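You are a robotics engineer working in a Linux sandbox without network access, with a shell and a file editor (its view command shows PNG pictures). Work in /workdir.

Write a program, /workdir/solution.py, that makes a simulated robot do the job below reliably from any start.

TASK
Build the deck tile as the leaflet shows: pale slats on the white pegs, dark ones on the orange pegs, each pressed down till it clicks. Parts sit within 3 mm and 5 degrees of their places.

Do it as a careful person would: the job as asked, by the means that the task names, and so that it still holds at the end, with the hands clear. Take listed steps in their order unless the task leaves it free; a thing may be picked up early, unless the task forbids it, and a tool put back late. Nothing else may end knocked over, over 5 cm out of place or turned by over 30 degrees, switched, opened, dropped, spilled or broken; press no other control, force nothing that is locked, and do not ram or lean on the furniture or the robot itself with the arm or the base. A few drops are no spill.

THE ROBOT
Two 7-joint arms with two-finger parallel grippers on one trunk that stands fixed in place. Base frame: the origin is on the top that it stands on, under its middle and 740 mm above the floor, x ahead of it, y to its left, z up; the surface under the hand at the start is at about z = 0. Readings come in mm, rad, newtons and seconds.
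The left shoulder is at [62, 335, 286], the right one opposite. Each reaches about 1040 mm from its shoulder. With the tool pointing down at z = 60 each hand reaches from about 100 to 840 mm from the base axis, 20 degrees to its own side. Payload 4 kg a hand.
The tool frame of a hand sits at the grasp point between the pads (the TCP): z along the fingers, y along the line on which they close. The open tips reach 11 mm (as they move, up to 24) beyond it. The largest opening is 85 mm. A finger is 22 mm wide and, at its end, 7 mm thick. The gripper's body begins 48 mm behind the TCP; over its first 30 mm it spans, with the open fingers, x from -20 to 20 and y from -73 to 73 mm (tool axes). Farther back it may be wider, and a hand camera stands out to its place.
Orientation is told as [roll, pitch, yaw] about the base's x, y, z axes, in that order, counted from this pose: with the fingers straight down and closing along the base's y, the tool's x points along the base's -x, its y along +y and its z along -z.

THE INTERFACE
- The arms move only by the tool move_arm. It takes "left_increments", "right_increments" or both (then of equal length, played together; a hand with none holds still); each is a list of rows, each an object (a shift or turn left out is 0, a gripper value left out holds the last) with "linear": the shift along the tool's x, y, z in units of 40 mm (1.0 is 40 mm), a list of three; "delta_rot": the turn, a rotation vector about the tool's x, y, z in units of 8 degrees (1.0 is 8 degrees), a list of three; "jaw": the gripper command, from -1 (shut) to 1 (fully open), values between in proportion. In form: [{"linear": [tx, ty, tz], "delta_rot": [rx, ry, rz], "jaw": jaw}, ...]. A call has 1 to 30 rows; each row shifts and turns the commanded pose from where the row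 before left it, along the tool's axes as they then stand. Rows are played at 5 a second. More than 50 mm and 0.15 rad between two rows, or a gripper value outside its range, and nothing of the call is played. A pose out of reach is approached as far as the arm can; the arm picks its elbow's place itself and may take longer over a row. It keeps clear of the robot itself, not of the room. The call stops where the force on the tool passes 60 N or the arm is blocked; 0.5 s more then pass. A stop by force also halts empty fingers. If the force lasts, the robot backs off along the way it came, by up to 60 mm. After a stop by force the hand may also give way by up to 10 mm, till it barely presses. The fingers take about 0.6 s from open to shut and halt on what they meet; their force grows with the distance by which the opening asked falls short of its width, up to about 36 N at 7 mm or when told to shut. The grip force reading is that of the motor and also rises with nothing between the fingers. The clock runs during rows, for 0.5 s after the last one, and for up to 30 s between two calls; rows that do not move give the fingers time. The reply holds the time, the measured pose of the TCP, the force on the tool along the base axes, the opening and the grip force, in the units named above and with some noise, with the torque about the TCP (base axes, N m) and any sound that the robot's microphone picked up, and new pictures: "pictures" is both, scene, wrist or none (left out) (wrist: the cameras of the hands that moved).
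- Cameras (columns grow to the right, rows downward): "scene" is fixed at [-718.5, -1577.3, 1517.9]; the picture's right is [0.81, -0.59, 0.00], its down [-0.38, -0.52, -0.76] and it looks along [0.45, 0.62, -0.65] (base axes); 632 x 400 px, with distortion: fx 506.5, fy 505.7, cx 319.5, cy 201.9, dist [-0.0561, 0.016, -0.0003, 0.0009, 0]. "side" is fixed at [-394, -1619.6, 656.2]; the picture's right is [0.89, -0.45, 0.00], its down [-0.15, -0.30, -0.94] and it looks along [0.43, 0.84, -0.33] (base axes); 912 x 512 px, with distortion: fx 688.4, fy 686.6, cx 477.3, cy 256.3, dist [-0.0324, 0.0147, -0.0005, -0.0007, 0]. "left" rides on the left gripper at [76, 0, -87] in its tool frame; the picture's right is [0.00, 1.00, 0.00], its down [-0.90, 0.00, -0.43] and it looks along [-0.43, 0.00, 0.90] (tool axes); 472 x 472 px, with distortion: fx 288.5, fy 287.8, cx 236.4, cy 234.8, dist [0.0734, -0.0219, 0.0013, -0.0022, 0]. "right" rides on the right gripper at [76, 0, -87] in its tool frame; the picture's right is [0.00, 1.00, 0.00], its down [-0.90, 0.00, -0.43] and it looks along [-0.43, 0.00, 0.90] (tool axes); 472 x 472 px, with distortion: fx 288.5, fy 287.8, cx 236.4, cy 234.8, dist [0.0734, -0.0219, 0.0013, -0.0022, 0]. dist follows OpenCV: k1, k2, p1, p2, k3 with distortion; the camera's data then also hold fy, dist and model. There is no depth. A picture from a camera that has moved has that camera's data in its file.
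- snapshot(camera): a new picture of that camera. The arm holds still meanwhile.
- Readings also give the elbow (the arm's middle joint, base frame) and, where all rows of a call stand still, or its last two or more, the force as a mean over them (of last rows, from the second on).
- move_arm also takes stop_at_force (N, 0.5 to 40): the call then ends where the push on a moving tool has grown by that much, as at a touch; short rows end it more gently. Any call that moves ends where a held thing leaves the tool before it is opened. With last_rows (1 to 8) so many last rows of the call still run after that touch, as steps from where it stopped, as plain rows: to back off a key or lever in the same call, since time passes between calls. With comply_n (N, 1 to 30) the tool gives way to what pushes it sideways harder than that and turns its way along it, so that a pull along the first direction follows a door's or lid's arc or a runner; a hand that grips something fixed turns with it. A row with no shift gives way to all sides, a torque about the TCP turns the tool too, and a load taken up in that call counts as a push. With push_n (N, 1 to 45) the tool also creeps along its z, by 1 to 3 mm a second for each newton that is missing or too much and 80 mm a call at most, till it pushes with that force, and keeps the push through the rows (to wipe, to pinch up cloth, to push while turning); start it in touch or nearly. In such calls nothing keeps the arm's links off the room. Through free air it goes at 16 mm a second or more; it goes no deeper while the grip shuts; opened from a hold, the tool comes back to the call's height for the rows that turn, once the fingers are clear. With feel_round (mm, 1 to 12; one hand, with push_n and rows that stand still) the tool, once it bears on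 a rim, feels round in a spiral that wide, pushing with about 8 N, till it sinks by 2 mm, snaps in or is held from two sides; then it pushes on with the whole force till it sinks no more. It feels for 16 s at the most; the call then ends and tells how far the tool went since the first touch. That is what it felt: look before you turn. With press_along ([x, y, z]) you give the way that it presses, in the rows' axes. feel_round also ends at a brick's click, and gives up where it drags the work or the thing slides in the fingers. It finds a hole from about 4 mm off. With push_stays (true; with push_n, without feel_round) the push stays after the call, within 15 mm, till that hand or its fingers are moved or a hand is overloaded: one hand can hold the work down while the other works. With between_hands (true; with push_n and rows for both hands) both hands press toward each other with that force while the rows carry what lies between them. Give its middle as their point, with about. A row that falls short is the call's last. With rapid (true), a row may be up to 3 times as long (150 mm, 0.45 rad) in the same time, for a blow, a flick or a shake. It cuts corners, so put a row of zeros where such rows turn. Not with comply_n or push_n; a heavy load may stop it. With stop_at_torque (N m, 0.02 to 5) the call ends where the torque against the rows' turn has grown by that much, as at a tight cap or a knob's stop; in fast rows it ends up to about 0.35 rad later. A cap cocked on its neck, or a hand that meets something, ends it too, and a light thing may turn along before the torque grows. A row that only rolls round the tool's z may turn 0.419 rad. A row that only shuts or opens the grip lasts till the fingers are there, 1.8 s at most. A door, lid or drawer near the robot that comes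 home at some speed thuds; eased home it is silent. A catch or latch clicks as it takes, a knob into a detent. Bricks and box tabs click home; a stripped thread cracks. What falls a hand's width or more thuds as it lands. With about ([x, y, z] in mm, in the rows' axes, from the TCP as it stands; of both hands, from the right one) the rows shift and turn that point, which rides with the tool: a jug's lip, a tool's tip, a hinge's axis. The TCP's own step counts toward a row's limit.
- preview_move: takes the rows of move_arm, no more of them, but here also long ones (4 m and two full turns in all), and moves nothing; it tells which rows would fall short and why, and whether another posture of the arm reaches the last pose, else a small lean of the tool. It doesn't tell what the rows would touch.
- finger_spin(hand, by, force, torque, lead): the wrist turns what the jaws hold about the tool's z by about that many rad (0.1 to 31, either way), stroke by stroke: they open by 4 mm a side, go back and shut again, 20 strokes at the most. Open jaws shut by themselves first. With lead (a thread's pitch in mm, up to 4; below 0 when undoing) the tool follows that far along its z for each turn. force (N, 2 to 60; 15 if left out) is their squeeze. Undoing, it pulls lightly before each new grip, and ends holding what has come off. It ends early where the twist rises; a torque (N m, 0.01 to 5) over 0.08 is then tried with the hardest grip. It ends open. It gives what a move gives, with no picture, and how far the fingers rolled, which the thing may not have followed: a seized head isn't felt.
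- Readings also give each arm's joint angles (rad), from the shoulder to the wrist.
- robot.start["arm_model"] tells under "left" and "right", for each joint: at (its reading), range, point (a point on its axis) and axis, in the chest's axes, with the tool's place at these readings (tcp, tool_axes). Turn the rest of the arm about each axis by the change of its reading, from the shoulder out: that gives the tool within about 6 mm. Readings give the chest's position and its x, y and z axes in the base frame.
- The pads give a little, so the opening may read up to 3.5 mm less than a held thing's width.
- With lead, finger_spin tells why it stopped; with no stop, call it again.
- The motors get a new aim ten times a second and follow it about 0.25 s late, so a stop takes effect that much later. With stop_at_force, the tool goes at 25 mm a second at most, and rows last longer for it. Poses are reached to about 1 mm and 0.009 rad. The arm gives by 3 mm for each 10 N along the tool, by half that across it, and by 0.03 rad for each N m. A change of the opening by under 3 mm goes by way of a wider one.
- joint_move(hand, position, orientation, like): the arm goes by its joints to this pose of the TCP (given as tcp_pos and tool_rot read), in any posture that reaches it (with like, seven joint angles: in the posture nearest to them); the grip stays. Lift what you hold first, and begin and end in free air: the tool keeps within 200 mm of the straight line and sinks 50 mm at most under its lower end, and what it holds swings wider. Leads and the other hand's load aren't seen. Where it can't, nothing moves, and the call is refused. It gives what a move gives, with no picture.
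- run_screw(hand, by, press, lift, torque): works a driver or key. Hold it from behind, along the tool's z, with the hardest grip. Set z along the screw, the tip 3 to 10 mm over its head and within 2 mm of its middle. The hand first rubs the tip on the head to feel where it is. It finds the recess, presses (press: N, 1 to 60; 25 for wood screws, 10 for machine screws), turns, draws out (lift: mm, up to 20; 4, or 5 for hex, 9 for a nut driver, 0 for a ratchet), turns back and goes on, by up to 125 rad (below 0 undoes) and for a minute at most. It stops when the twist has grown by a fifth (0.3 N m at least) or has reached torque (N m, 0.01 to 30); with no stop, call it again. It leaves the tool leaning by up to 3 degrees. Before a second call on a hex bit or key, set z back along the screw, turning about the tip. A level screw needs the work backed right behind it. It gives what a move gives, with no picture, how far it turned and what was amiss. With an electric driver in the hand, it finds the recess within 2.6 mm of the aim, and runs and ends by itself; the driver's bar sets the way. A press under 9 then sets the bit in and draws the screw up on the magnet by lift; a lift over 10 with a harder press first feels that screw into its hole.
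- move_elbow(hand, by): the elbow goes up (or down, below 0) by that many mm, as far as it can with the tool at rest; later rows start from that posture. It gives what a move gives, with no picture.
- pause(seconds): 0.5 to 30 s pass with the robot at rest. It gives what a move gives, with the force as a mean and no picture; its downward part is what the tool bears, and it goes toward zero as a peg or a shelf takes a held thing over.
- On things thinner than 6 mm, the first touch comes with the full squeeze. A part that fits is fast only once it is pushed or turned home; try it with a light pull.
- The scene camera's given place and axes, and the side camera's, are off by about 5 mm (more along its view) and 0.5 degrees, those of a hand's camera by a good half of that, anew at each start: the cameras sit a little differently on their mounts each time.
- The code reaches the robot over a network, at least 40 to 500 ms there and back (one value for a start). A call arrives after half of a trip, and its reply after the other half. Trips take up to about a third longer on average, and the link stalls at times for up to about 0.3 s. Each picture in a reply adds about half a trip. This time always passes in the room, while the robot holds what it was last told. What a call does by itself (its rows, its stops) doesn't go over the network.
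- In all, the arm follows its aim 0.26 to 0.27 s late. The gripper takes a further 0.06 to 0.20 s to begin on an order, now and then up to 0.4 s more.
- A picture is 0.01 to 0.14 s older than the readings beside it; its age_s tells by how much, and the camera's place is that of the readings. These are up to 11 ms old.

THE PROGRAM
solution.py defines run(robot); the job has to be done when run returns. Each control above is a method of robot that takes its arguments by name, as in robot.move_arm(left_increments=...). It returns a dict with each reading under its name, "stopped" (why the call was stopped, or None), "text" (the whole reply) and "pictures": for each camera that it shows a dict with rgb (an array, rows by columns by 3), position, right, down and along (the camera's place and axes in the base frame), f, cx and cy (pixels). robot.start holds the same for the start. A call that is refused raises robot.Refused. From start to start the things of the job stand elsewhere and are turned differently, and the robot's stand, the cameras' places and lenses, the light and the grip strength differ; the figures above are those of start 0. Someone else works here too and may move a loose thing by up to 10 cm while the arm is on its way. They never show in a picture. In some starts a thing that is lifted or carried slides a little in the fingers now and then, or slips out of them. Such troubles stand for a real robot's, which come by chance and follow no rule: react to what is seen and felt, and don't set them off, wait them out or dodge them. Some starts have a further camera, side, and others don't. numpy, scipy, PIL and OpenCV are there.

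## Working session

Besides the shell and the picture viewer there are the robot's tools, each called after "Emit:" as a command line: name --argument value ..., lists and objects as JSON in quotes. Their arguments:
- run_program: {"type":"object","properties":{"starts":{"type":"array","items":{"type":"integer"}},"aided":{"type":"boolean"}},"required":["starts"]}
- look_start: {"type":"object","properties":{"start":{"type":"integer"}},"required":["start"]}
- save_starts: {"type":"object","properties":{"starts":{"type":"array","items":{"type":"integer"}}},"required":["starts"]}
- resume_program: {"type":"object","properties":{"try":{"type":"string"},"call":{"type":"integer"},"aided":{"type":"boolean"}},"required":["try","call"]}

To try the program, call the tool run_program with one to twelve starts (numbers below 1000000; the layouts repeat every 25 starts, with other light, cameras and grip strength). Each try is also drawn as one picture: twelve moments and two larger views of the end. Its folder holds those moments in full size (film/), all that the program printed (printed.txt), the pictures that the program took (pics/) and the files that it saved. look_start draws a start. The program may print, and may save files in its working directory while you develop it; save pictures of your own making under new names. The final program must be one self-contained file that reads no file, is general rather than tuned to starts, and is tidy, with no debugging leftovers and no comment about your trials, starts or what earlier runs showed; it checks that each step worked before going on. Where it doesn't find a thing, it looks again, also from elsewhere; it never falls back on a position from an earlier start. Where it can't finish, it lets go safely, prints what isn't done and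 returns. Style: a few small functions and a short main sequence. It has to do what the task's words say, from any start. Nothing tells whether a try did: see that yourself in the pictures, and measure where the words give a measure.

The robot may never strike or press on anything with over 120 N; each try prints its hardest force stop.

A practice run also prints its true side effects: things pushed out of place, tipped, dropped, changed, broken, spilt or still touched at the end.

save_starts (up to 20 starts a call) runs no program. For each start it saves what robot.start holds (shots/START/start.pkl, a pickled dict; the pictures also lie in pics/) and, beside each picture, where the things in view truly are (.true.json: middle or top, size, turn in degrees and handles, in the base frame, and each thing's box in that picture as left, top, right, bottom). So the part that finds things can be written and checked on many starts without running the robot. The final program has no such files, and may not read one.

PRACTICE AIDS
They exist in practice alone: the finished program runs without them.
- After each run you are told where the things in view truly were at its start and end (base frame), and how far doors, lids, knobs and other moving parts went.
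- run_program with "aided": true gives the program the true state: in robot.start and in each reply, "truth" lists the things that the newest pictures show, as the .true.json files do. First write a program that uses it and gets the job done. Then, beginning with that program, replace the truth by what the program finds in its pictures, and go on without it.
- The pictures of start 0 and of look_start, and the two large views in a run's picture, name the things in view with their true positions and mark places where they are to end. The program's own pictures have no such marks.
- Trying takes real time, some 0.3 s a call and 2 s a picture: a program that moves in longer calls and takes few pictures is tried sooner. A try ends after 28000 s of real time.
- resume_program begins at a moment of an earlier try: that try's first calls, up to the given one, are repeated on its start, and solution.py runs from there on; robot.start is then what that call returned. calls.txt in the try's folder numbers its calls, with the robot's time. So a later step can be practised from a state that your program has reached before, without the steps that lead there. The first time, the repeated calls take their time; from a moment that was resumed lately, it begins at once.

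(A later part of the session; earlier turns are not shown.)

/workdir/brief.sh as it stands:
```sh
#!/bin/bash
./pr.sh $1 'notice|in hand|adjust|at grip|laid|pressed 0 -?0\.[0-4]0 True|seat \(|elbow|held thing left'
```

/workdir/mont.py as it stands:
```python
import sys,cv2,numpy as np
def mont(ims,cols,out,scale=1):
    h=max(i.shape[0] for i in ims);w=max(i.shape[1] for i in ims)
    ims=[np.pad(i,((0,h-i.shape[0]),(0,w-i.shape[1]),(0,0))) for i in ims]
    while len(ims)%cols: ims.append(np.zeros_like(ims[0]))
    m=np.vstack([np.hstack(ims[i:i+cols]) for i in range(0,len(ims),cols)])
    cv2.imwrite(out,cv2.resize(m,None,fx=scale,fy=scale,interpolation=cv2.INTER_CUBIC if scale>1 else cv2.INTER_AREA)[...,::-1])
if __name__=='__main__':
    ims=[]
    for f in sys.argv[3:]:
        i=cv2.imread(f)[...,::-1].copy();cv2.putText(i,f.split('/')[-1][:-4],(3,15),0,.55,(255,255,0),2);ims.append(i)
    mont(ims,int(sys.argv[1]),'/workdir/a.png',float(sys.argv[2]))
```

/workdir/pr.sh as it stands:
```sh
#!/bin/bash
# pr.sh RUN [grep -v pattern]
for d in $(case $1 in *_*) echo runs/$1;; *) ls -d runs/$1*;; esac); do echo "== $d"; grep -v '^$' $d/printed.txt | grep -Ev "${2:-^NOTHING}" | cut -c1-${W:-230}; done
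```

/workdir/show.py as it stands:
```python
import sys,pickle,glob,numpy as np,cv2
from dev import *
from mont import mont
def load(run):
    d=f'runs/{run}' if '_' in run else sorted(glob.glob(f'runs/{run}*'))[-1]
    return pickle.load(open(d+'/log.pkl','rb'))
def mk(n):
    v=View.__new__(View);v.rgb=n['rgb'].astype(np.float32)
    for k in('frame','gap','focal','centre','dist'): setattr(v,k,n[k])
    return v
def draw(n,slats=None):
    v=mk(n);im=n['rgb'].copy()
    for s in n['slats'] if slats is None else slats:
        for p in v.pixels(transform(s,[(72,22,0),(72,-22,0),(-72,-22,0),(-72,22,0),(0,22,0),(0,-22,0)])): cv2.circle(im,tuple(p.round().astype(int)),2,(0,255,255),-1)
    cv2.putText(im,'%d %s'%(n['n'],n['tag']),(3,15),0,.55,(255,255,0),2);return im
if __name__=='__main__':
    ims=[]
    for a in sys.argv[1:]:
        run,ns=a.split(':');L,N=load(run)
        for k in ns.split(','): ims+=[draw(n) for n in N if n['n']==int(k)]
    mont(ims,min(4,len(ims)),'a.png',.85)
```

```bash
cd /workdir && ./brief.sh 011 | grep -v '^cpu\|^Done' | cut -c1-200 | awk '!s[$0]++'
```

```text
== runs/011_start14
#106 240s slide left [221.1 448.7 16.2|0.0 0.1 11.9] [218.3 446.7 42.4|0.0 -17.2 216.4] [308.3 446.7 42.4|0.0 -17.2 216.4] 
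== runs/011_start15
#32 80s SETBACK [349.4 440.8 76.6|0.1 -0.0 162.5] 0.00 None 
Slat 1: the slat slipped out of the fingers.
#82 179s SETBACK [366.1 306.0 75.7|0.1 0.3 275.9] 0.00 None 
Slat 3: the slat slipped out of the fingers.
#93 207s SETBACK [318.6 405.2 33.2|3.4 4.4 137.5] 60.10 None 
Slat 3: the slat is not between the fingers.
#121 256s SETBACK [415.6 701.9 76.0|-0.2 0.0 160.3] 0.00 None 
Slat 4: the slat slipped out of the fingers.
#145 306s slide left [154.2 444.8 16.5|0.1 -0.0 165.5] [156.2 447.3 42.7|0.0 -31.5 230.7] [248.1 539.2 42.7|0.0 -31.5 230.7] 
#266 534s SETBACK [223.1 107.7 76.9|0.0 0.0 176.5] 0.00 None 
Slat 10: the slat slipped out of the fingers.
#328 645s SETBACK [340.0 19.1 75.3|0.0 -0.2 191.9] 0.00 None 
Slat 12: the slat slipped out of the fingers.
== runs/011_start17
#261 444s slide right [171.3 -429.9 15.0|-0.0 0.6 155.1] [173.6 -432.0 41.3|0.0 -31.5 138.0] [265.5 -523.9 41.3|0.0 -31.5 138.0] 
Slat 12: the slat is no longer under the fingertips.
#271 457s slide right [216.4 -395.8 15.1|-0.0 0.6 165.2] [213.2 -394.5 41.3|0.0 -17.2 157.1] [228.8 -336.5 41.3|0.0 -17.2 157.1] 
== runs/011_start18
#112 216s slide left [136.9 527.8 15.9|-0.1 -0.1 89.1] [135.7 524.6 42.0|0.0 -17.2 248.7] [213.6 569.6 42.0|0.0 -17.2 248.7] 
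#141 271s slide left [250.1 421.7 16.5|-0.0 0.1 178.0] [247.0 420.2 42.7|0.0 -17.2 205.7] [337.0 420.2 42.7|0.0 -17.2 205.7] 
== runs/011_start19
#71 137s slide left [88.6 236.7 16.3|-0.0 -0.0 1.0] [89.6 233.7 42.5|0.0 -31.5 107.0] [119.6 181.7 42.5|0.0 -31.5 107.0] 
#201 370s SETBACK [423.4 -482.4 25.6|-0.2 -0.1 178.9] 60.10 None 
Slat 8: the slat is not between the fingers.
#286 501s slide right [234.0 -440.5 15.2|-0.0 0.7 176.6] [231.1 -438.6 41.4|0.0 -17.2 147.5] [321.1 -438.6 41.4|0.0 -17.2 147.5] 
== runs/011_start20
#31 69s SETBACK [444.3 460.4 75.5|0.0 0.2 181.6] 0.00 None 
#41 82s SETBACK [470.3 526.3 75.1|0.3 0.2 190.8] 0.00 None 
#255 426s slide left [94.1 -160.2 16.6|-0.1 -0.0 80.7] [94.1 -160.2 40.6|0.0 0.0 94.0] [206.7 -95.2 40.6|0.0 0.0 94.0] 
== runs/011_start21
#6 17s PREVIEW right hand would fall short: row 18 (row 18: joint 1 at its end (1 is at the shoulder); short by 6.0 mm and 0.0 rad; another posture of the arm reaches the last pose) 
#6 17s preview refused right [381.1 -600.5 400.0|0.0 0.0 139.9] ([509.9 -329.9 400.0|0.0 0.0 158.9] [317.6 -23.4 257.2|0.0 0.0 178.0]) () 
Leaving out one view of the grid: the right arm did not get through: out of reach.
#53 116s SETBACK [403.4 246.2 36.7|0.1 0.2 179.3] 60.30 None 
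Slat 2: the slat is not between the fingers.
#98 195s PREVIEW right hand would fall short: row 10, 11, 12, 13, 14, 15, 16, 17, 18, 19, 20, 21, 22 (row 10: joint 1 at its end (1 is at the shoulder); short by 55.0 mm and 0.017 rad; another posture
#98 195s preview refused right [381.1 -600.5 400.0|0.0 0.0 139.9] ([509.9 -329.9 400.0|-0.0 0.0 155.0] [153.9 239.1 95.8|-0.0 0.1 170.2]) ([153.9 239.1 25.8|-0.0 0.1 170.2] [153.9 239.1 76.0|-0.0 0.1 
#99 195s PREVIEW right hand would fall short: row 10, 11, 12, 13, 14, 15, 16, 17, 18, 19, 20, 21, 22 (row 10: joint 1 at its end (1 is at the shoulder); short by 75.0 mm and 0.07 rad; another posture 
#99 195s preview refused right [381.1 -600.5 400.0|0.0 0.0 139.9] ([500.9 -240.5 400.0|0.0 0.0 139.9] [153.9 239.1 95.8|-0.0 0.1 170.2]) ([153.9 239.1 25.8|-0.0 0.1 170.2] [153.9 239.1 76.0|-0.0 0.1 1
#100 195s PREVIEW right hand would fall short: row 7, 8, 9, 10, 11, 12, 13, 14, 15, 16, 17, 18, 19, 20, 21, 22, 23 (row 7: joint 1 at its end (1 is at the shoulder); short by 9.0 mm and 0.017 rad; ano
#100 195s preview refused right [381.1 -600.5 400.0|0.0 0.0 139.9] ([522.1 -13.7 400.0|-0.0 0.1 170.2] [153.9 239.1 95.8|-0.0 0.1 170.2]) ([153.9 239.1 25.8|-0.0 0.1 170.2] [153.9 239.1 76.0|-0.0 0.1 
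#101 195s PREVIEW right hand would fall short: row 11, 12, 13, 14, 15, 16, 17, 18, 19, 20, 21, 22, 23 (row 11: joint 1 at its end (1 is at the shoulder); short by 31.0 mm and 0.017 rad; another postur
#101 195s preview refused right [381.1 -600.5 400.0|0.0 0.0 139.9] ([608.7 -441.2 400.0|-0.0 0.0 155.0] [153.9 239.1 95.8|-0.0 0.1 170.2]) ([153.9 239.1 25.8|-0.0 0.1 170.2] [153.9 239.1 76.0|-0.0 0.1
#102 195s PREVIEW right hand would fall short: row 7, 8, 9, 10, 11, 12, 13, 14, 15, 16, 17, 18, 19, 20, 21, 22, 23 (row 7: joint 1, 6 at its end (1 is at the shoulder); short by 31.0 mm and 0.0 rad; a
#102 195s preview refused right [381.1 -600.5 400.0|0.0 0.0 139.9] ([575.7 -111.8 400.0|0.0 0.0 139.9] [153.9 239.1 95.8|-0.0 0.1 170.2]) ([153.9 239.1 25.8|-0.0 0.1 170.2] [153.9 239.1 76.0|-0.0 0.1 
#103 195s PREVIEW right hand would fall short: row 11, 12, 13, 14, 15, 16, 17, 18, 19, 20, 21, 22, 23 (row 11: joint 1 at its end (1 is at the shoulder); short by 58.0 mm and 0.0 rad; another posture 
#103 195s preview refused right [381.1 -600.5 400.0|0.0 0.0 139.9] ([619.9 -329.9 400.0|-0.0 0.1 170.2] [153.9 239.1 95.8|-0.0 0.1 170.2]) ([153.9 239.1 25.8|-0.0 0.1 170.2] [153.9 239.1 76.0|-0.0 0.1
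#103 195s SETBACK [379.9 -599.2 401.6|0.2 0.0 139.6] 85.10 None 
Slat 4: the right arm has no clear way to [154. 239.  96.].
#106 200s PREVIEW right hand would fall short: row 8, 9, 10, 11, 12, 13, 14, 15, 16, 17, 18, 19, 20 (row 8: joint 1 at its end (1 is at the shoulder); short by 10.0 mm and 0.017 rad; another posture o
#106 200s preview refused right [354.3 -578.6 227.6|0.0 0.0 139.9] ([409.9 -329.9 227.6|0.0 0.0 155.0] [165.7 237.1 95.8|-0.0 0.1 170.2]) ([165.7 237.1 25.8|-0.0 0.1 170.2] [165.7 237.1 76.0|-0.0 0.1 
#107 200s PREVIEW right hand would fall short: row 9, 10, 11, 12, 13, 14, 15, 16, 17, 18, 19, 20, 21 (row 9: joint 1 at its end (1 is at the shoulder); short by 46.0 mm and 0.052 rad; another posture 
#107 200s preview refused right [354.3 -578.6 227.6|0.0 0.0 139.9] ([402.9 -260.4 227.6|0.0 0.0 139.9] [165.7 237.1 95.8|-0.0 0.1 170.2]) ([165.7 237.1 25.8|-0.0 0.1 170.2] [165.7 237.1 76.0|-0.0 0.1 
#108 200s PREVIEW right hand would fall short: row 8, 9, 10, 11, 12, 13, 14, 15, 16, 17, 18, 19, 20, 21 (row 8: joint 1 at its end (1 is at the shoulder); short by 13.0 mm and 0.0 rad; another posture
#108 200s preview refused right [354.3 -578.6 227.6|0.0 0.0 139.9] ([431.3 -75.8 227.6|-0.0 0.1 170.2] [165.7 237.1 95.8|-0.0 0.1 170.2]) ([165.7 237.1 25.8|-0.0 0.1 170.2] [165.7 237.1 76.0|-0.0 0.1 
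#109 200s PREVIEW right hand would fall short: row 9, 10, 11, 12, 13, 14, 15, 16, 17, 18, 19, 20, 21 (row 9: joint 1 at its end (1 is at the shoulder); short by 66.0 mm and 0.035 rad; another posture 
#109 200s preview refused right [354.3 -578.6 227.6|0.0 0.0 139.9] ([474.4 -154.7 227.6|0.0 0.0 155.0] [165.7 237.1 95.8|-0.0 0.1 170.2]) ([165.7 237.1 25.8|-0.0 0.1 170.2] [165.7 237.1 76.0|-0.0 0.1 
#110 200s PREVIEW right hand would fall short: row 9, 10, 11, 12, 13, 14, 15, 16, 17, 18, 19, 20, 21 (row 9: joint 1 at its end (1 is at the shoulder); short by 32.0 mm and 0.017 rad; another posture 
#110 200s preview refused right [354.3 -578.6 227.6|0.0 0.0 139.9] ([500.9 -419.3 227.6|0.0 0.0 139.9] [165.7 237.1 95.8|-0.0 0.1 170.2]) ([165.7 237.1 25.8|-0.0 0.1 170.2] [165.7 237.1 76.0|-0.0 0.1 
#111 200s PREVIEW right hand would fall short: row 9, 10, 11, 12, 13, 14, 15, 16, 17, 18, 19, 20, 21 (row 9: joint 1 at its end (1 is at the shoulder); short by 48.0 mm and 0.0 rad; another posture of
#111 200s preview refused right [354.3 -578.6 227.6|0.0 0.0 139.9] ([500.9 -240.5 227.6|-0.0 0.1 170.2] [165.7 237.1 95.8|-0.0 0.1 170.2]) ([165.7 237.1 25.8|-0.0 0.1 170.2] [165.7 237.1 76.0|-0.0 0.1
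#111 200s SETBACK [352.7 -578.6 228.3|0.2 0.0 139.8] 85.10 None 
Slat 4: the right arm has no clear way to [166. 237.  96.].
#119 222s PREVIEW right hand would fall short: row 9, 10, 11, 12, 13, 14, 15, 16, 17, 18, 19, 20, 21 (row 9: joint 1 at its end (1 is at the shoulder); short by 52.0 mm and 0.052 rad; another posture 
#119 222s preview refused right [332.4 -604.4 226.1|0.0 -0.0 229.8] ([409.9 -329.9 226.1|-0.0 0.0 200.0] [142.0 241.2 95.8|-0.0 0.1 170.2]) ([142.0 241.2 25.8|-0.0 0.1 170.2] [142.0 241.2 76.0|-0.0 0.
#120 222s PREVIEW right hand would fall short: row 10, 11, 12, 13, 14, 15, 16, 17, 18, 19, 20, 21, 22 (row 10: joint 1 at its end (1 is at the shoulder); short by 37.0 mm and 0.052 rad; another postur
#120 222s preview refused right [332.4 -604.4 226.1|0.0 -0.0 229.8] ([474.4 -505.1 226.1|0.0 -0.0 229.8] [142.0 241.2 95.8|-0.0 0.1 170.2]) ([142.0 241.2 25.8|-0.0 0.1 170.2] [142.0 241.2 76.0|-0.0 0.
#121 222s PREVIEW right hand would fall short: row 9, 10, 11, 12, 13, 14, 15, 16, 17, 18, 19, 20, 21 (row 9: joint 1 at its end (1 is at the shoulder); short by 69.0 mm and 0.0 rad; another posture of
#121 222s preview refused right [332.4 -604.4 226.1|0.0 -0.0 229.8] ([474.4 -154.7 226.1|-0.0 0.1 170.2] [142.0 241.2 95.8|-0.0 0.1 170.2]) ([142.0 241.2 25.8|-0.0 0.1 170.2] [142.0 241.2 76.0|-0.0 0.
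#122 222s PREVIEW right hand would fall short: row 10, 11, 12, 13, 14, 15, 16, 17, 18, 19, 20, 21, 22 (row 10: joint 1 at its end (1 is at the shoulder); short by 49.0 mm and 0.035 rad; another postur
#122 222s preview refused right [332.4 -604.4 226.1|0.0 -0.0 229.8] ([500.9 -240.5 226.1|-0.0 0.0 200.0] [142.0 241.2 95.8|-0.0 0.1 170.2]) ([142.0 241.2 25.8|-0.0 0.1 170.2] [142.0 241.2 76.0|-0.0 0.
#123 222s PREVIEW right hand would fall short: row 10, 11, 12, 13, 14, 15, 16, 17, 18, 19, 20, 21, 22 (row 10: joint 1 at its end (1 is at the shoulder); short by 40.0 mm and 0.052 rad; another postur
#123 222s preview refused right [332.4 -604.4 226.1|0.0 -0.0 229.8] ([509.9 -329.9 226.1|0.0 -0.0 229.8] [142.0 241.2 95.8|-0.0 0.1 170.2]) ([142.0 241.2 25.8|-0.0 0.1 170.2] [142.0 241.2 76.0|-0.0 0.
#124 222s PREVIEW right hand would fall short: row 8, 9, 10, 11, 12, 13, 14, 15, 16, 17, 18, 19, 20, 21, 22 (row 8: joint 1 at its end (1 is at the shoulder); short by 37.0 mm and 0.07 rad; another po
#124 222s preview refused right [332.4 -604.4 226.1|0.0 -0.0 229.8] ([522.1 -13.7 226.1|-0.0 0.1 170.2] [142.0 241.2 95.8|-0.0 0.1 170.2]) ([142.0 241.2 25.8|-0.0 0.1 170.2] [142.0 241.2 76.0|-0.0 0.1
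#124 222s SETBACK [332.6 -604.1 225.9|0.1 -0.1 229.6] 85.10 None 
Slat 4: the right arm has no clear way to [142. 241.  96.].
#155 286s PREVIEW right hand would fall short: row 10, 11, 12, 13, 14, 15, 16, 17, 18, 19, 20, 21, 22, 23 (row 10: joint 1 at its end (1 is at the shoulder); short by 49.0 mm and 0.035 rad; another po
#155 286s preview refused right [381.1 -600.5 400.0|0.0 0.0 139.9] ([509.9 -329.9 400.0|-0.0 0.0 155.0] [178.5 234.9 95.8|-0.0 0.1 170.2]) ([178.5 234.9 25.8|-0.0 0.1 170.2] [178.5 234.9 76.0|-0.0 0.1
#156 286s PREVIEW right hand would fall short: row 10, 11, 12, 13, 14, 15, 16, 17, 18, 19, 20, 21, 22, 23 (row 10: joint 1 at its end (1 is at the shoulder); short by 69.0 mm and 0.07 rad; another pos
#156 286s preview refused right [381.1 -600.5 400.0|0.0 0.0 139.9] ([500.9 -240.5 400.0|0.0 0.0 139.9] [178.5 234.9 95.8|-0.0 0.1 170.2]) ([178.5 234.9 25.8|-0.0 0.1 170.2] [178.5 234.9 76.0|-0.0 0.1 
#157 286s PREVIEW right hand would fall short: row 7, 8, 9, 10, 11, 12, 13, 14, 15, 16, 17, 18, 19, 20, 21, 22, 23, 24 (row 7: joint 1 at its end (1 is at the shoulder); short by 7.0 mm and 0.017 rad;
#157 286s preview refused right [381.1 -600.5 400.0|0.0 0.0 139.9] ([522.1 -13.7 400.0|-0.0 0.1 170.2] [178.5 234.9 95.8|-0.0 0.1 170.2]) ([178.5 234.9 25.8|-0.0 0.1 170.2] [178.5 234.9 76.0|-0.0 0.1 
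#158 286s PREVIEW right hand would fall short: row 7, 8, 9, 10, 11, 12, 13, 14, 15, 16, 17, 18, 19, 20, 21, 22, 23, 24 (row 7: joint 1, 6 at its end (1 is at the shoulder); short by 29.0 mm and 0.017 
#158 286s preview refused right [381.1 -600.5 400.0|0.0 0.0 139.9] ([575.7 -111.8 400.0|-0.0 0.0 155.0] [178.5 234.9 95.8|-0.0 0.1 170.2]) ([178.5 234.9 25.8|-0.0 0.1 170.2] [178.5 234.9 76.0|-0.0 0.1
#159 286s PREVIEW right hand would fall short: row 11, 12, 13, 14, 15, 16, 17, 18, 19, 20, 21, 22, 23, 24 (row 11: joint 1 at its end (1 is at the shoulder); short by 26.0 mm and 0.017 rad; another po
#159 286s preview refused right [381.1 -600.5 400.0|0.0 0.0 139.9] ([608.7 -441.2 400.0|0.0 0.0 139.9] [178.5 234.9 95.8|-0.0 0.1 170.2]) ([178.5 234.9 25.8|-0.0 0.1 170.2] [178.5 234.9 76.0|-0.0 0.1 
#160 286s PREVIEW right hand would fall short: row 11, 12, 13, 14, 15, 16, 17, 18, 19, 20, 21, 22, 23, 24 (row 11: joint 1 at its end (1 is at the shoulder); short by 50.0 mm and 0.0 rad; another post
#160 286s preview refused right [381.1 -600.5 400.0|0.0 0.0 139.9] ([619.9 -329.9 400.0|-0.0 0.1 170.2] [178.5 234.9 95.8|-0.0 0.1 170.2]) ([178.5 234.9 25.8|-0.0 0.1 170.2] [178.5 234.9 76.0|-0.0 0.1
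#160 286s SETBACK [380.1 -601.3 400.1|0.1 0.0 139.9] 85.10 None 
Slat 5: the right arm has no clear way to [178. 235.  96.].
#168 304s PREVIEW right hand would fall short: row 9, 10, 11, 12, 13, 14, 15, 16, 17, 18, 19, 20 (row 9: joint 1 at its end (1 is at the shoulder); short by 52.0 mm and 0.087 rad; another posture of t
#168 304s preview refused right [402.6 -575.1 226.8|-0.0 0.0 49.9] ([409.9 -329.9 226.8|-0.0 0.1 110.0] [142.0 241.2 95.8|-0.0 0.1 170.2]) ([142.0 241.2 25.8|-0.0 0.1 170.2] [142.0 241.2 76.0|-0.0 0.1
#169 304s PREVIEW right hand would fall short: row 8, 9, 10, 11, 12, 13, 14, 15, 16, 17, 18, 19 (row 8: joint 1, 7 at its end (1 is at the shoulder); short by 50.0 mm and 0.175 rad; another posture of
#169 304s preview refused right [402.6 -575.1 226.8|-0.0 0.0 49.9] ([402.9 -260.4 226.8|-0.0 0.0 49.9] [142.0 241.2 95.8|-0.0 0.1 170.2]) ([142.0 241.2 25.8|-0.0 0.1 170.2] [142.0 241.2 76.0|-0.0 0.1 
#170 304s PREVIEW right hand would fall short: row 11, 12, 13, 14, 15, 16, 17, 18, 19, 20, 21, 22 (row 11: joint 1 at its end (1 is at the shoulder); short by 36.0 mm and 0.052 rad; another posture of
#170 304s preview refused right [402.6 -575.1 226.8|-0.0 0.0 49.9] ([474.4 -505.1 226.8|-0.0 0.1 110.0] [142.0 241.2 95.8|-0.0 0.1 170.2]) ([142.0 241.2 25.8|-0.0 0.1 170.2] [142.0 241.2 76.0|-0.0 0.1
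#171 304s PREVIEW right hand would fall short: row 8, 9, 10, 11, 12, 13, 14, 15, 16, 17, 18, 19, 20 (row 8: joint 1 at its end (1 is at the shoulder); short by 24.0 mm and 0.087 rad; another posture o
#171 304s preview refused right [402.6 -575.1 226.8|-0.0 0.0 49.9] ([373.4 -7.1 226.8|-0.0 0.1 170.2] [142.0 241.2 95.8|-0.0 0.1 170.2]) ([142.0 241.2 25.8|-0.0 0.1 170.2] [142.0 241.2 76.0|-0.0 0.1 1
#172 304s PREVIEW right hand would fall short: row 8, 9, 10, 11, 12, 13, 14, 15, 16, 17, 18, 19, 20 (row 8: joint 1 at its end (1 is at the shoulder); short by 14.0 mm and 0.035 rad; another posture o
#172 304s preview refused right [402.6 -575.1 226.8|-0.0 0.0 49.9] ([431.3 -75.8 226.8|-0.0 0.1 110.0] [142.0 241.2 95.8|-0.0 0.1 170.2]) ([142.0 241.2 25.8|-0.0 0.1 170.2] [142.0 241.2 76.0|-0.0 0.1 
#173 304s PREVIEW right hand would fall short: row 13, 14, 15, 16, 17, 18, 19, 20, 21, 22, 23, 24 (row 13: joint 1 at its end (1 is at the shoulder); short by 39.0 mm and 0.017 rad; another posture of
< truncated lines 106-206 >
...226.3|-0.0 -0.0 19.8] ([522.1 -646.1 226.3|-0.0 0.0 95.0] [142.0 241.2 95.8|-0.0 0.1 170.2]) ([142.0 241.2 25.8|-0.0 0.1 170.2] [142.0 241.2 76.0|-0.0 0.1
#275 441s PREVIEW right hand would fall short: row 13, 14, 15, 16, 17, 18, 19, 20, 21, 22, 23, 24 (row 13: joint 1 at its end (1 is at the shoulder); short by 46.0 mm and 0.0 rad; another posture of t
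#275 441s preview refused right [507.2 -663.2 226.3|-0.0 -0.0 19.8] ([382.3 -193.6 226.3|-0.0 0.1 170.2] [142.0 241.2 95.8|-0.0 0.1 170.2]) ([142.0 241.2 25.8|-0.0 0.1 170.2] [142.0 241.2 76.0|-0.0 0.
#276 441s PREVIEW right hand would fall short: row 16, 17, 18, 19, 20, 21, 22, 23, 24, 25, 26, 27 (row 16: joint 1 at its end (1 is at the shoulder); short by 36.0 mm and 0.0 rad; another posture of t
#276 441s preview refused right [507.2 -663.2 226.3|-0.0 -0.0 19.8] ([500.9 -419.3 226.3|-0.0 0.1 170.2] [142.0 241.2 95.8|-0.0 0.1 170.2]) ([142.0 241.2 25.8|-0.0 0.1 170.2] [142.0 241.2 76.0|-0.0 0.
#277 441s PREVIEW right hand would fall short: row 15, 16, 17, 18, 19, 20, 21, 22, 23, 24, 25, 26 (row 15: joint 1 at its end (1 is at the shoulder); short by 40.0 mm and 0.0 rad; another posture of t
#277 441s preview refused right [507.2 -663.2 226.3|-0.0 -0.0 19.8] ([509.9 -329.9 226.3|-0.0 0.1 170.2] [142.0 241.2 95.8|-0.0 0.1 170.2]) ([142.0 241.2 25.8|-0.0 0.1 170.2] [142.0 241.2 76.0|-0.0 0.
#277 441s SETBACK [507.3 -663.5 226.4|-0.1 -0.1 19.8] 85.10 None 
#286 462s PREVIEW right hand would fall short: row 9, 10, 11, 12, 13, 14, 15, 16, 17, 18, 19, 20, 21, 22 (row 9: joint 1 at its end (1 is at the shoulder); short by 19.0 mm and 0.035 rad; another post
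#286 462s preview refused right [501.2 -697.1 225.7|0.0 -0.0 259.8] ([165.7 237.1 95.8|-0.0 0.1 170.2]) ([165.7 237.1 25.8|-0.0 0.1 170.2] [165.7 237.1 76.0|-0.0 0.1 170.2] [225.1 -148.7 76.0|0.0 0.0 
#287 462s PREVIEW right hand would fall short: row 9, 10, 11, 12, 13, 14, 15, 16, 17, 18, 19, 20, 21, 22 (row 9: joint 1 at its end (1 is at the shoulder); short by 8.0 mm and 0.017 rad; another postu
#287 462s preview refused right [501.2 -697.1 225.7|0.0 -0.0 259.8] ([409.9 -329.9 225.7|-0.0 0.0 215.0] [165.7 237.1 95.8|-0.0 0.1 170.2]) ([165.7 237.1 25.8|-0.0 0.1 170.2] [165.7 237.1 76.0|-0.0 0.
#288 462s PREVIEW right hand would fall short: row 10, 11, 12, 13, 14, 15, 16, 17, 18, 19, 20, 21, 22, 23 (row 10: joint 1 at its end (1 is at the shoulder); short by 41.0 mm and 0.122 rad; another po
#288 462s preview refused right [501.2 -697.1 225.7|0.0 -0.0 259.8] ([402.9 -260.4 225.7|0.0 -0.0 259.8] [165.7 237.1 95.8|-0.0 0.1 170.2]) ([165.7 237.1 25.8|-0.0 0.1 170.2] [165.7 237.1 76.0|-0.0 0.
#289 462s PREVIEW right hand would fall short: row 15, 16, 17, 18, 19, 20, 21, 22, 23, 24, 25, 26, 27, 28 (row 15: joint 1 at its end (1 is at the shoulder); short by 30.0 mm and 0.0 rad; another post
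#289 462s preview refused right [501.2 -697.1 225.7|0.0 -0.0 259.8] ([522.1 -646.1 225.7|-0.0 0.1 170.2] [165.7 237.1 95.8|-0.0 0.1 170.2]) ([165.7 237.1 25.8|-0.0 0.1 170.2] [165.7 237.1 76.0|-0.0 0.
#290 462s PREVIEW right hand would fall short: row 10, 11, 12, 13, 14, 15, 16, 17, 18, 19, 20, 21, 22, 23 (row 10: joint 1 at its end (1 is at the shoulder); short by 37.0 mm and 0.07 rad; another pos
#290 462s preview refused right [501.2 -697.1 225.7|0.0 -0.0 259.8] ([348.8 -132.3 225.7|-0.0 0.0 215.0] [165.7 237.1 95.8|-0.0 0.1 170.2]) ([165.7 237.1 25.8|-0.0 0.1 170.2] [165.7 237.1 76.0|-0.0 0.
#291 462s PREVIEW right hand would fall short: row 10, 11, 12, 13, 14, 15, 16, 17, 18, 19, 20, 21, 22, 23 (row 10: joint 1 at its end (1 is at the shoulder); short by 27.0 mm and 0.052 rad; another po
#291 462s preview refused right [501.2 -697.1 225.7|0.0 -0.0 259.8] ([500.9 -419.3 225.7|0.0 -0.0 259.8] [165.7 237.1 95.8|-0.0 0.1 170.2]) ([165.7 237.1 25.8|-0.0 0.1 170.2] [165.7 237.1 76.0|-0.0 0.
#291 462s SETBACK [501.9 -697.5 225.8|-0.0 -0.1 259.6] 85.10 None 
#298 476s PREVIEW right hand would fall short: row 9, 10, 11, 12, 13, 14, 15, 16, 17, 18, 19, 20, 21, 22 (row 9: joint 1 at its end (1 is at the shoulder); short by 15.0 mm and 0.035 rad; another post
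#298 476s preview refused right [533.4 -685.6 225.7|0.0 0.0 19.8] ([178.5 234.9 95.8|-0.0 0.1 170.2]) ([178.5 234.9 25.8|-0.0 0.1 170.2] [178.5 234.9 76.0|-0.0 0.1 170.2] [225.0 -135.7 76.0|0.0 0.0 27
#299 476s PREVIEW right hand would fall short: row 12, 13, 14, 15, 16, 17, 18, 19, 20, 21, 22, 23, 24, 25 (row 12: joint 1 at its end (1 is at the shoulder); short by 24.0 mm and 0.052 rad; another po
#299 476s preview refused right [533.4 -685.6 225.7|0.0 0.0 19.8] ([474.4 -505.1 225.7|-0.0 0.0 95.0] [178.5 234.9 95.8|-0.0 0.1 170.2]) ([178.5 234.9 25.8|-0.0 0.1 170.2] [178.5 234.9 76.0|-0.0 0.1 1
#300 476s PREVIEW right hand would fall short: row 14, 15, 16, 17, 18, 19, 20, 21, 22, 23, 24, 25, 26, 27 (row 14: joint 1 at its end (1 is at the shoulder); short by 5.0 mm and 0.0 rad; another postu
#300 476s preview refused right [533.4 -685.6 225.7|0.0 0.0 19.8] ([409.9 -329.9 225.7|-0.0 0.1 170.2] [178.5 234.9 95.8|-0.0 0.1 170.2]) ([178.5 234.9 25.8|-0.0 0.1 170.2] [178.5 234.9 76.0|-0.0 0.1 
#301 476s PREVIEW right hand would fall short: row 13, 14, 15, 16, 17, 18, 19, 20, 21, 22, 23, 24, 25, 26 (row 13: joint 1 at its end (1 is at the shoulder); short by 38.0 mm and 0.0 rad; another post
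#301 476s preview refused right [533.4 -685.6 225.7|0.0 0.0 19.8] ([382.3 -193.6 225.7|-0.0 0.1 170.2] [178.5 234.9 95.8|-0.0 0.1 170.2]) ([178.5 234.9 25.8|-0.0 0.1 170.2] [178.5 234.9 76.0|-0.0 0.1 
#302 476s PREVIEW right hand would fall short: row 16, 17, 18, 19, 20, 21, 22, 23, 24, 25, 26, 27, 28, 29 (row 16: joint 1 at its end (1 is at the shoulder); short by 25.0 mm and 0.0 rad; another post
#302 476s preview refused right [533.4 -685.6 225.7|0.0 0.0 19.8] ([500.9 -419.3 225.7|-0.0 0.1 170.2] [178.5 234.9 95.8|-0.0 0.1 170.2]) ([178.5 234.9 25.8|-0.0 0.1 170.2] [178.5 234.9 76.0|-0.0 0.1 
#303 476s PREVIEW right hand would fall short: row 9, 10, 11, 12, 13, 14, 15, 16, 17, 18, 19, 20, 21, 22, 23 (row 9: joint 1 at its end (1 is at the shoulder); short by 7.0 mm and 0.035 rad; another p
#303 476s preview refused right [533.4 -685.6 225.7|0.0 0.0 19.8] ([303.0 48.8 225.7|-0.0 0.1 170.2] [178.5 234.9 95.8|-0.0 0.1 170.2]) ([178.5 234.9 25.8|-0.0 0.1 170.2] [178.5 234.9 76.0|-0.0 0.1 17
#303 476s SETBACK [533.8 -685.5 225.6|0.0 0.0 19.7] 85.10 None 
Not done: slat 5 could not be fitted; 8 of the 12 slats are not fitted.
== runs/011_start22
#116 249s slide left [248.1 452.2 16.1|-0.0 0.2 103.0] [245.3 450.4 42.3|0.0 -17.2 213.0] [305.3 450.4 42.3|0.0 -17.2 213.0] 
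== runs/011_start23
#87 155s slide left [172.8 502.0 16.4|0.0 0.1 23.8] [170.9 499.1 42.6|0.0 -17.2 236.7] [257.8 522.4 42.6|0.0 -17.2 236.7] 
#117 204s slide left [210.1 414.0 16.5|0.0 -0.0 1.2] [207.2 412.4 42.7|0.0 -17.2 209.2] [332.7 446.0 42.7|0.0 -17.2 209.2] 
== runs/011_start24
Trying another viewpoint: the left arm has no clear way to [-266.  569.  299.].
#114 211s slide right [52.0 210.0 16.5|0.0 0.0 177.9] [52.1 206.8 42.7|0.0 31.5 270.8] [179.4 79.6 42.7|0.0 31.5 270.8] 
Trying another viewpoint: the left arm has no clear way to [-265.  570.  299.].
#165 314s PREVIEW right hand would fall short: row 9, 10, 11, 12, 13, 14, 15, 16, 25, 26, 27, 28, 29 (row 9: joint 6, 7 at its end (1 is at the shoulder); short by 8.0 mm and 0.0 rad; another posture 
#165 314s preview refused right [381.2 -600.6 400.0|0.0 0.0 139.9] ([522.2 -13.8 400.0|0.0 0.0 139.9] [72.5 128.9 305.2|0.0 0.0 139.9]) () 
#166 314s PREVIEW right hand would fall short: row 8, 9, 10, 11, 12, 22, 23, 24, 25, 26, 27, 28, 29 (row 8: joint 6, 7 at its end (1 is at the shoulder); short by 12.0 mm and 0.0 rad; another posture 
#166 314s preview refused right [381.2 -600.6 400.0|0.0 0.0 139.9] ([608.8 -218.7 400.0|0.0 0.0 139.9] [72.5 128.9 305.2|0.0 0.0 139.9]) () 
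#167 314s PREVIEW right hand would fall short: row 9, 10, 11, 12, 13, 14, 24, 25, 26, 27, 28, 29 (row 9: joint 6, 7 at its end (1 is at the shoulder); short by 29.0 mm and 0.0 rad; another posture of 
#167 314s preview refused right [381.2 -600.6 400.0|0.0 0.0 139.9] ([575.8 -111.9 400.0|0.0 0.0 139.9] [72.5 128.9 305.2|0.0 0.0 139.9]) () 
#168 314s PREVIEW right hand would fall short: row 10, 11, 12, 13, 14, 15, 16, 17, 18, 26, 27, 28 (row 10: joint 6, 7 at its end (1 is at the shoulder); short by 25.0 mm and 0.0 rad; another posture o
#168 314s preview refused right [381.2 -600.6 400.0|0.0 0.0 139.9] ([430.7 -551.1 400.0|0.0 0.0 139.9] [450.2 71.7 400.0|0.0 0.0 139.9] [72.5 128.9 305.2|0.0 0.0 139.9]) () 
#169 314s PREVIEW right hand would fall short: row 8, 9, 10, 11, 12, 22, 23, 24, 25, 26, 27, 28, 29 (row 8: joint 6, 7 at its end (1 is at the shoulder); short by 11.0 mm and 0.0 rad; another posture 
#169 314s preview refused right [381.2 -600.6 400.0|0.0 0.0 139.9] ([430.7 -551.1 400.0|0.0 0.0 139.9] [608.8 -218.7 400.0|0.0 0.0 139.9] [72.5 128.9 305.2|0.0 0.0 139.9]) () 
#170 314s PREVIEW right hand would fall short: row 9, 10, 11, 12, 13, 14, 15, 16, 25, 26, 27, 28, 29 (row 9: joint 6, 7 at its end (1 is at the shoulder); short by 11.0 mm and 0.0 rad; another posture
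#170 314s preview refused right [381.2 -600.6 400.0|0.0 0.0 139.9] ([430.7 -551.1 400.0|0.0 0.0 139.9] [522.2 -13.8 400.0|0.0 0.0 139.9] [72.5 128.9 305.2|0.0 0.0 139.9]) () 
Trying another viewpoint: the right arm has no clear way to [ 73. 129. 305.].
#263 462s slide right [227.5 -406.3 15.9|-0.0 -0.9 1.1] [224.4 -404.8 42.1|0.0 -17.2 155.5] [354.4 -404.8 42.1|0.0 -17.2 155.5] 
#272 478s PREVIEW right hand would fall short: row 12, 13, 14, 15, 16, 17, 18 (row 12: joint 6, 7 at its end (1 is at the shoulder); short by 7.0 mm and 0.105 rad; another posture of the arm reaches t
#272 478s preview refused right [354.4 -404.8 112.1|0.0 -17.2 155.5] ([385.1 -386.5 225.9|0.0 0.0 35.5]) () 
#273 478s PREVIEW right hand would fall short: row 9, 10, 11, 12, 13, 14, 15, 16, 17, 18 (row 9: joint 6, 7 at its end (1 is at the shoulder); short by 14.0 mm and 0.105 rad; another posture of the ar
#273 478s preview refused right [354.4 -404.8 112.1|0.0 -17.2 155.5] ([410.0 -330.0 225.9|0.0 -8.6 95.5] [385.1 -386.5 225.9|0.0 0.0 35.5]) () 
#274 478s PREVIEW right hand would fall short: row 15, 16, 17, 18, 19, 20, 21, 22 (row 15: joint 6, 7 at its end (1 is at the shoulder); short by 4.0 mm and 0.07 rad; another posture of the arm reache
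#274 478s preview refused right [354.4 -404.8 112.1|0.0 -17.2 155.5] ([382.4 -466.3 225.9|0.0 -17.2 155.5] [385.1 -386.5 225.9|0.0 0.0 35.5]) () 
#275 478s PREVIEW right hand would fall short: row 10, 11, 12, 13, 14, 15, 16, 17, 18 (row 10: joint 6, 7 at its end (1 is at the shoulder); short by 8.0 mm and 0.087 rad; another posture of the arm r
#275 478s preview refused right [354.4 -404.8 112.1|0.0 -17.2 155.5] ([501.0 -419.4 225.9|0.0 0.0 35.5] [385.1 -386.5 225.9|0.0 0.0 35.5]) () 
#276 478s PREVIEW right hand would fall short: row 15, 16, 17, 18, 19, 20, 21, 22, 23 (row 15: joint 6, 7 at its end (1 is at the shoulder); short by 7.0 mm and 0.105 rad; another posture of the arm r
#276 478s preview refused right [354.4 -404.8 112.1|0.0 -17.2 155.5] ([474.5 -505.2 225.9|0.0 -17.2 155.5] [385.1 -386.5 225.9|0.0 0.0 35.5]) () 
#277 478s PREVIEW right hand would fall short: row 9, 10, 11, 12, 13, 14, 15, 16, 17, 18 (row 9: joint 6, 7 at its end (1 is at the shoulder); short by 6.0 mm and 0.052 rad; another posture of the arm
#277 478s preview refused right [354.4 -404.8 112.1|0.0 -17.2 155.5] ([510.0 -330.0 225.9|0.0 0.0 35.5] [385.1 -386.5 225.9|0.0 0.0 35.5]) () 
Trying another viewpoint: the right arm has no clear way to [ 385. -387.  226.].
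#284 490s SETBACK [356.9 -407.0 25.4|-0.1 0.1 181.3] 60.40 None 
Slat 10: the slat is not between the fingers.
#330 567s PREVIEW right hand would fall short: row 3 (row 3: the arm would meet the robot's body; short by 23.0 mm and 0.0 rad; another posture of the arm reaches the last pose) 
#330 567s preview refused right [274.0 -61.0 76.0|0.0 0.0 180.0] ([227.4 -61.0 145.9|0.0 0.0 180.0]) () 
#331 567s PREVIEW right hand would fall short: row 2 (row 2: the arm would meet the robot's body; short by 23.0 mm and 0.0 rad; another posture of the arm reaches the last pose) 
#331 567s preview refused right [274.0 -61.0 76.0|0.0 0.0 180.0] ([249.1 -35.5 145.9|0.0 0.0 180.0] [227.4 -61.0 145.9|0.0 0.0 180.0]) () 
#332 567s PREVIEW right hand would fall short: row 4 (row 4: the arm would meet the robot's body; short by 18.0 mm and 0.0 rad; another posture of the arm reaches the last pose) 
#332 567s preview refused right [274.0 -61.0 76.0|0.0 0.0 180.0] ([303.8 -78.9 145.9|0.0 0.0 180.0] [227.4 -61.0 145.9|0.0 0.0 180.0]) () 
#333 567s PREVIEW right hand would fall short: row 5 (row 5: the arm would meet the robot's body; short by 16.0 mm and 0.0 rad; another posture of the arm reaches the last pose) 
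#333 567s preview refused right [274.0 -61.0 76.0|0.0 0.0 180.0] ([262.0 -122.0 145.9|0.0 0.0 180.0] [227.4 -61.0 145.9|0.0 0.0 180.0]) () 
#334 567s PREVIEW right hand would fall short: row 2, 3, 4 (row 2: the arm would meet the robot's body; short by 12.0 mm and 0.0 rad; another posture of the arm reaches the last pose) 
#334 567s preview refused right [274.0 -61.0 76.0|0.0 0.0 180.0] ([165.1 -59.7 145.9|0.0 0.0 180.0] [227.4 -61.0 145.9|0.0 0.0 180.0]) () 
#335 567s PREVIEW right hand would fall short: row 8 (row 8: the arm would meet the robot's body; short by 21.0 mm and 0.0 rad; another posture of the arm reaches the last pose) 
#335 567s preview refused right [274.0 -61.0 76.0|0.0 0.0 180.0] ([299.3 -166.3 145.9|0.0 0.0 180.0] [227.4 -61.0 145.9|0.0 0.0 180.0]) () 
Trying another viewpoint: the right arm has no clear way to [227. -61. 146.].
#341 576s slide right [149.7 -474.1 15.0|-0.0 -0.9 5.0] [147.9 -471.2 41.2|0.0 -17.2 121.9] [147.9 -601.2 41.2|0.0 -17.2 121.9] 
#360 608s SETBACK [165.8 -572.7 75.4|-0.2 -0.1 195.2] 0.00 None 
Slat 12: 409.184595704205 is not a number from -400 to 400.
Not done: slat 12 could not be fitted; 1 of the 12 slats are not fitted.
Withdrawing the right hand: 409.184595704205 is not a number from -400 to 400.
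== runs/011_start5
#53 118s SETBACK [537.9 482.6 36.6|-0.0 -0.1 182.9] 60.00 None 
#115 225s slide left [611.1 470.5 17.0|0.0 -0.0 4.8] [558.2 465.5 43.2|0.0 31.5 195.2] [542.7 523.4 43.2|0.0 31.5 195.2] 
#227 431s slide right [136.5 35.2 16.2|-0.1 0.1 87.9] [138.4 85.2 40.1|0.0 0.0 259.3] [138.4 175.2 40.1|0.0 0.0 259.3] 
#261 498s slide left [246.2 -283.4 16.8|0.1 0.1 9.3] [246.2 -283.4 40.8|0.0 0.0 106.9] [336.2 -283.4 40.8|0.0 0.0 106.9] 
== runs/011_start7
#52 103s SETBACK [477.8 457.1 77.1|0.3 0.1 165.2] 0.00 None 
Slat 2: the slat slipped out of the fingers.
#140 253s slide left [236.1 465.2 16.0|0.0 -0.5 7.8] [233.4 463.1 42.1|0.0 -17.2 217.6] [291.3 478.7 42.1|0.0 -17.2 217.6] 
#174 307s SETBACK [436.3 -99.7 36.7|0.1 0.0 182.7] 60.00 None 
Slat 7: the slat is not between the fingers.
```

```bash
cd /workdir && sed -i "s/|held thing left'/|held thing left|PREVIEW|preview refused'/" brief.sh && cat > t13.py <<'E'
from show import *
np.set_printoptions(suppress=True,linewidth=200,precision=2)
L,N=load(sys.argv[1]);s=sys.argv[2];lo,hi=map(int,sys.argv[3].split('-'));last=np.zeros(7)
for n,k,a,r in L:
    if lo<=n<=hi and (s+'_increments' in a and k=='move_arm' or a.get('hand')==s):
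        j=np.array(r[s+'_joint angles'])
        if abs(j-last).max()>0.3 or k!='move_arm': print(n,k[5:],round(a.get('by',0)),np.round(r[s+'_tcp_pos']).astype(int),'el',np.round(r[s+'_elbow']).astype(int),j);last=j
E
python3 - <<'E'
import pickle,numpy as np
s=pickle.load(open('/workdir/shots/21/start.pkl','rb'))
print(s['arm_model']['right']['range']);print(s['right_joint angles'],s['left_joint angles'])
for k in ('at','point','axis','tcp','tool_axes'): print(k,np.round(s['arm_model']['right'][k],2).tolist())
E
python3 t13.py 011_start21 right 0-125; echo; python3 t13.py 011_start24 right 255-382
```

```text
[[-3.05433, 3.05433], [-2.19911, 2.19911], [-3.05433, 3.05433], [0.03491, 2.53073], [-3.05433, 3.05433], [-2.04204, 2.04204], [-3.05433, 3.05433]]
[1.953, -0.696, 1.323, 1.785, 0.672, 1.56, 2.433] [0.401, 0.668, -0.318, 1.016, 0.195, 1.482, 2.47]
at [1.95, -0.7, 1.32, 1.79, 0.67, 1.56, 2.43]
point [[60.0, -330.0, -128.3], [65.0, -328.0, 0.0], [121.3, -450.9, 161.4], [168.5, -572.3, 326.6], [323.6, -432.9, 328.6], [403.9, -363.9, 327.6], [404.0, -363.7, 160.1]]
axis [[0.0, 0.0, 1.0], [-0.93, -0.37, 0.0], [-0.24, 0.6, -0.77], [-0.5, 0.6, 0.62], [-0.76, -0.65, 0.01], [-0.65, 0.76, -0.0], [-0.0, 0.0, 1.0]]
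tcp [404.2, -363.7, 18.1]
tool_axes [[-1.0, 0.0, -0.0], [0.0, 1.0, 0.0], [0.0, 0.0, -1.0]]
3 elbow 97 [ 404 -363  304] el [ 104 -421  695] [ 1.91 -0.26  1.8   1.78  0.26  1.3   2.97]
5 arm 0 [ 382 -601  399] el [ 118 -433  688] [ 1.96 -0.28  2.53  1.28  0.16  1.63 -0.1 ]
8 arm 0 [322 -28 257] el [ 321 -341  618] [ 3.06 -0.69  1.63  1.75  0.7   1.4  -1.6 ]
9 elbow 78 [322 -28 257] el [ 316 -339  616] [ 3.06 -0.67  1.65  1.74  0.68  1.38 -1.58]
11 arm 0 [ 344 -115  257] el [ 186 -360  686] [ 2.79 -0.33  1.94  1.87  0.33  1.17 -2.51]
12 elbow 19 [ 344 -114  257] el [ 183 -360  684] [ 2.81 -0.32  1.95  1.87  0.32  1.17 -2.5 ]
14 arm 0 [342 -68 159] el [ 423 -371  499] [ 3.   -1.05  1.48  1.96  1.05  1.45 -0.35]
15 elbow 184 [342 -68 159] el [ 312 -338  621] [ 3.05 -0.66  1.93  1.96  0.72  1.05  0.02]
17 arm 0 [ 389 -152  158] el [ 381 -463  528] [ 2.72 -0.97  1.54  2.    1.    1.35  1.44]
18 elbow 158 [ 389 -152  158] el [ 243 -351  665] [ 2.95 -0.47  2.28  1.99  0.46  0.89  2.05]
20 arm 0 [ 380 -599  402] el [ 122 -425  691] [ 2.   -0.27  2.58  1.28  0.15  1.63 -0.09]
105 arm 0 [ 353 -579  228] el [ 120 -430  690] [ 1.96 -0.29  2.61  1.83  0.17  1.06 -0.12]
115 arm 0 [ 376 -552  226] el [ 131 -430  690] [ 2.05 -0.3   2.61  1.83  0.17  1.06 -1.78]
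117 arm 0 [ 333 -604  226] el [  37 -561  639] [ 1.42 -0.59  1.78  1.84  0.62  1.23  1.03]
118 elbow 57 [ 333 -604  226] el [ 140 -408  691] [ 2.21 -0.27  3.04  1.82  0.03  1.05  1.68]

255 arm 0 [ 425 -210   49] el [ 244 -124  603] [ 0.86  0.71  0.79  2.08  2.33 -0.69 -2.68]
258 elbow 39 [ 424 -211   76] el [ 241 -194  640] [ 0.67  0.56  0.49  2.05  2.71 -0.63 -3.03]
260 arm 0 [ 378 -210  146] el [ 150 -186  672] [ 1.06  0.4   0.92  2.12  2.7  -0.82 -3.01]
261 elbow 20 [ 378 -210  146] el [ 149 -187  669] [ 1.06  0.4   0.92  2.12  2.7  -0.82 -3.01]
263 arm 0 [ 340 -407  231] el [ 304 -206  606] [ 0.51  0.69  1.11  1.69  2.89 -1.64 -2.43]
264 elbow 56 [ 340 -407  231] el [ 301 -214  616] [ 0.48  0.67  1.05  1.68  2.91 -1.63 -2.47]
266 arm 0 [ 224 -405  110] el [ 257 -248  649] [ 0.44  0.52  1.18  2.39  2.65 -0.91 -2.43]
269 arm 0 [ 353 -405   42] el [ 365 -236  559] [ 0.33  0.84  0.94  2.06  2.4  -1.02 -2.49]
271 elbow 56 [ 354 -404  112] el [ 275 -317  647] [ 0.09  0.53  0.53  2.    2.83 -1.01 -2.94]
279 arm 0 [ 388 -404  227] el [ 237 -247  662] [ 0.46  0.47  0.89  1.74  2.93 -1.37 -2.55]
280 elbow 22 [ 388 -404  227] el [ 228 -279  669] [ 0.35  0.42  0.71  1.74  3.   -1.36 -2.64]
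282 arm 0 [ 355 -407   95] el [ 237 -262  660] [ 0.41  0.46  0.89  2.31  2.49 -0.61 -2.15]
284 arm 0 [ 357 -407   25] el [ 309 -283  620] [ 0.2   0.64  0.63  2.33  2.18 -0.45 -1.88]
286 elbow 26 [ 356 -407   77] el [ 247 -300  662] [ 0.18  0.46  0.58  2.29  2.62 -0.52 -2.31]
288 arm 0 [ 374 -436  227] el [ 127 -330  700] [ 0.07  0.15  0.46  1.99  3.06 -1.02 -0.6 ]
290 arm 0 [ 335 -495   95] el [ 259 -326  654] [ 0.05  0.48  0.8   2.23  2.57 -0.65 -1.86]
295 elbow 19 [ 335 -494   76] el [ 233 -388  664] [-0.28  0.45  0.34  2.25  2.83 -0.49 -2.16]
297 arm 0 [ 274 -111   74] el [ 87 -99 636] [ 1.49  0.57  0.96  2.31  2.32 -0.65 -3.04]
307 elbow 62 [ 274 -110   76] el [ 80 -91 632] [ 1.52  0.59  1.    2.3   2.3  -0.68 -3.03]
309 arm 0 [ 227 -110  145] el [-39 -94 622] [ 2.02  0.64  1.62  2.31  2.38 -1.03 -3.06]
310 elbow 83 [ 227 -110  145] el [-39 -94 622] [ 2.02  0.64  1.62  2.31  2.38 -1.03 -3.06]
312 arm 0 [ 263 -649   94] el [ 318 -416  605] [-0.29  0.69  1.07  2.06  2.33 -0.89 -1.37]
317 elbow 55 [ 264 -648   77] el [ 197 -489  648] [-0.82  0.52  0.25  2.06  2.91 -0.58 -1.96]
319 arm 0 [274 -61  76] el [ 44 -49 597] [ 1.66  0.72  1.13  2.19  2.21 -0.84 -3.06]
329 elbow 90 [274 -61  76] el [ 41 -45 594] [ 1.67  0.73  1.15  2.19  2.21 -0.86 -3.06]
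336 elbow 72 [274 -61  76] el [ 42 -42 594] [ 1.67  0.73  1.15  2.19  2.2  -0.86 -3.06]
338 arm 0 [ 252 -102  146] el [  35 -164  671] [ 1.79  0.4   1.2   2.24  2.62 -0.83 -2.33]
339 elbow 30 [ 252 -102  146] el [  61 -197  686] [ 1.61  0.3   0.92  2.23  2.78 -0.76 -2.54]
341 arm 0 [ 247 -418  231] el [ 201 -130  628] [ 1.    0.6   1.49  2.08  3.06 -1.32 -2.02]
342 elbow 71 [ 247 -418  231] el [ 201 -130  628] [ 1.    0.6   1.49  2.08  3.06 -1.32 -2.02]
344 arm 0 [ 148 -471  112] el [ 353 -345  588] [-0.01  0.75  1.54  2.42  2.48 -1.1  -2.08]
347 arm 0 [ 148 -600   42] el [ 382 -488  507] [-0.43  1.    1.22  2.13  2.27 -1.11 -1.97]
349 elbow 116 [ 148 -601  111] el [ 200 -479  651] [-0.79  0.51  0.56  2.06  2.94 -0.94 -2.68]
351 arm 0 [ 165 -628  226] el [ 230 -424  658] [-0.46  0.46  1.03  1.81  2.88 -1.37 -2.57]
352 elbow 31 [ 165 -629  225] el [ 184 -432  678] [-0.66  0.38  0.71  1.8   3.   -1.33 -2.73]
354 arm 0 [ 151 -589   95] el [ 153 -441  686] [-0.84  0.34  0.49  2.36  2.81 -0.5  -1.27]
362 arm 0 [ 194 -582  227] el [ 266 -319  654] [ 0.1   0.5   1.41  1.96  2.91 -1.26 -1.98]
363 elbow 47 [ 194 -583  227] el [ 224 -337  676] [ 0.    0.38  1.19  1.96  3.03 -1.23 -2.16]
365 arm 0 [ 147 -588   93] el [ 437 -518  316] [-0.43  1.49  2.12  2.38  2.05 -1.89 -3.06]
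```

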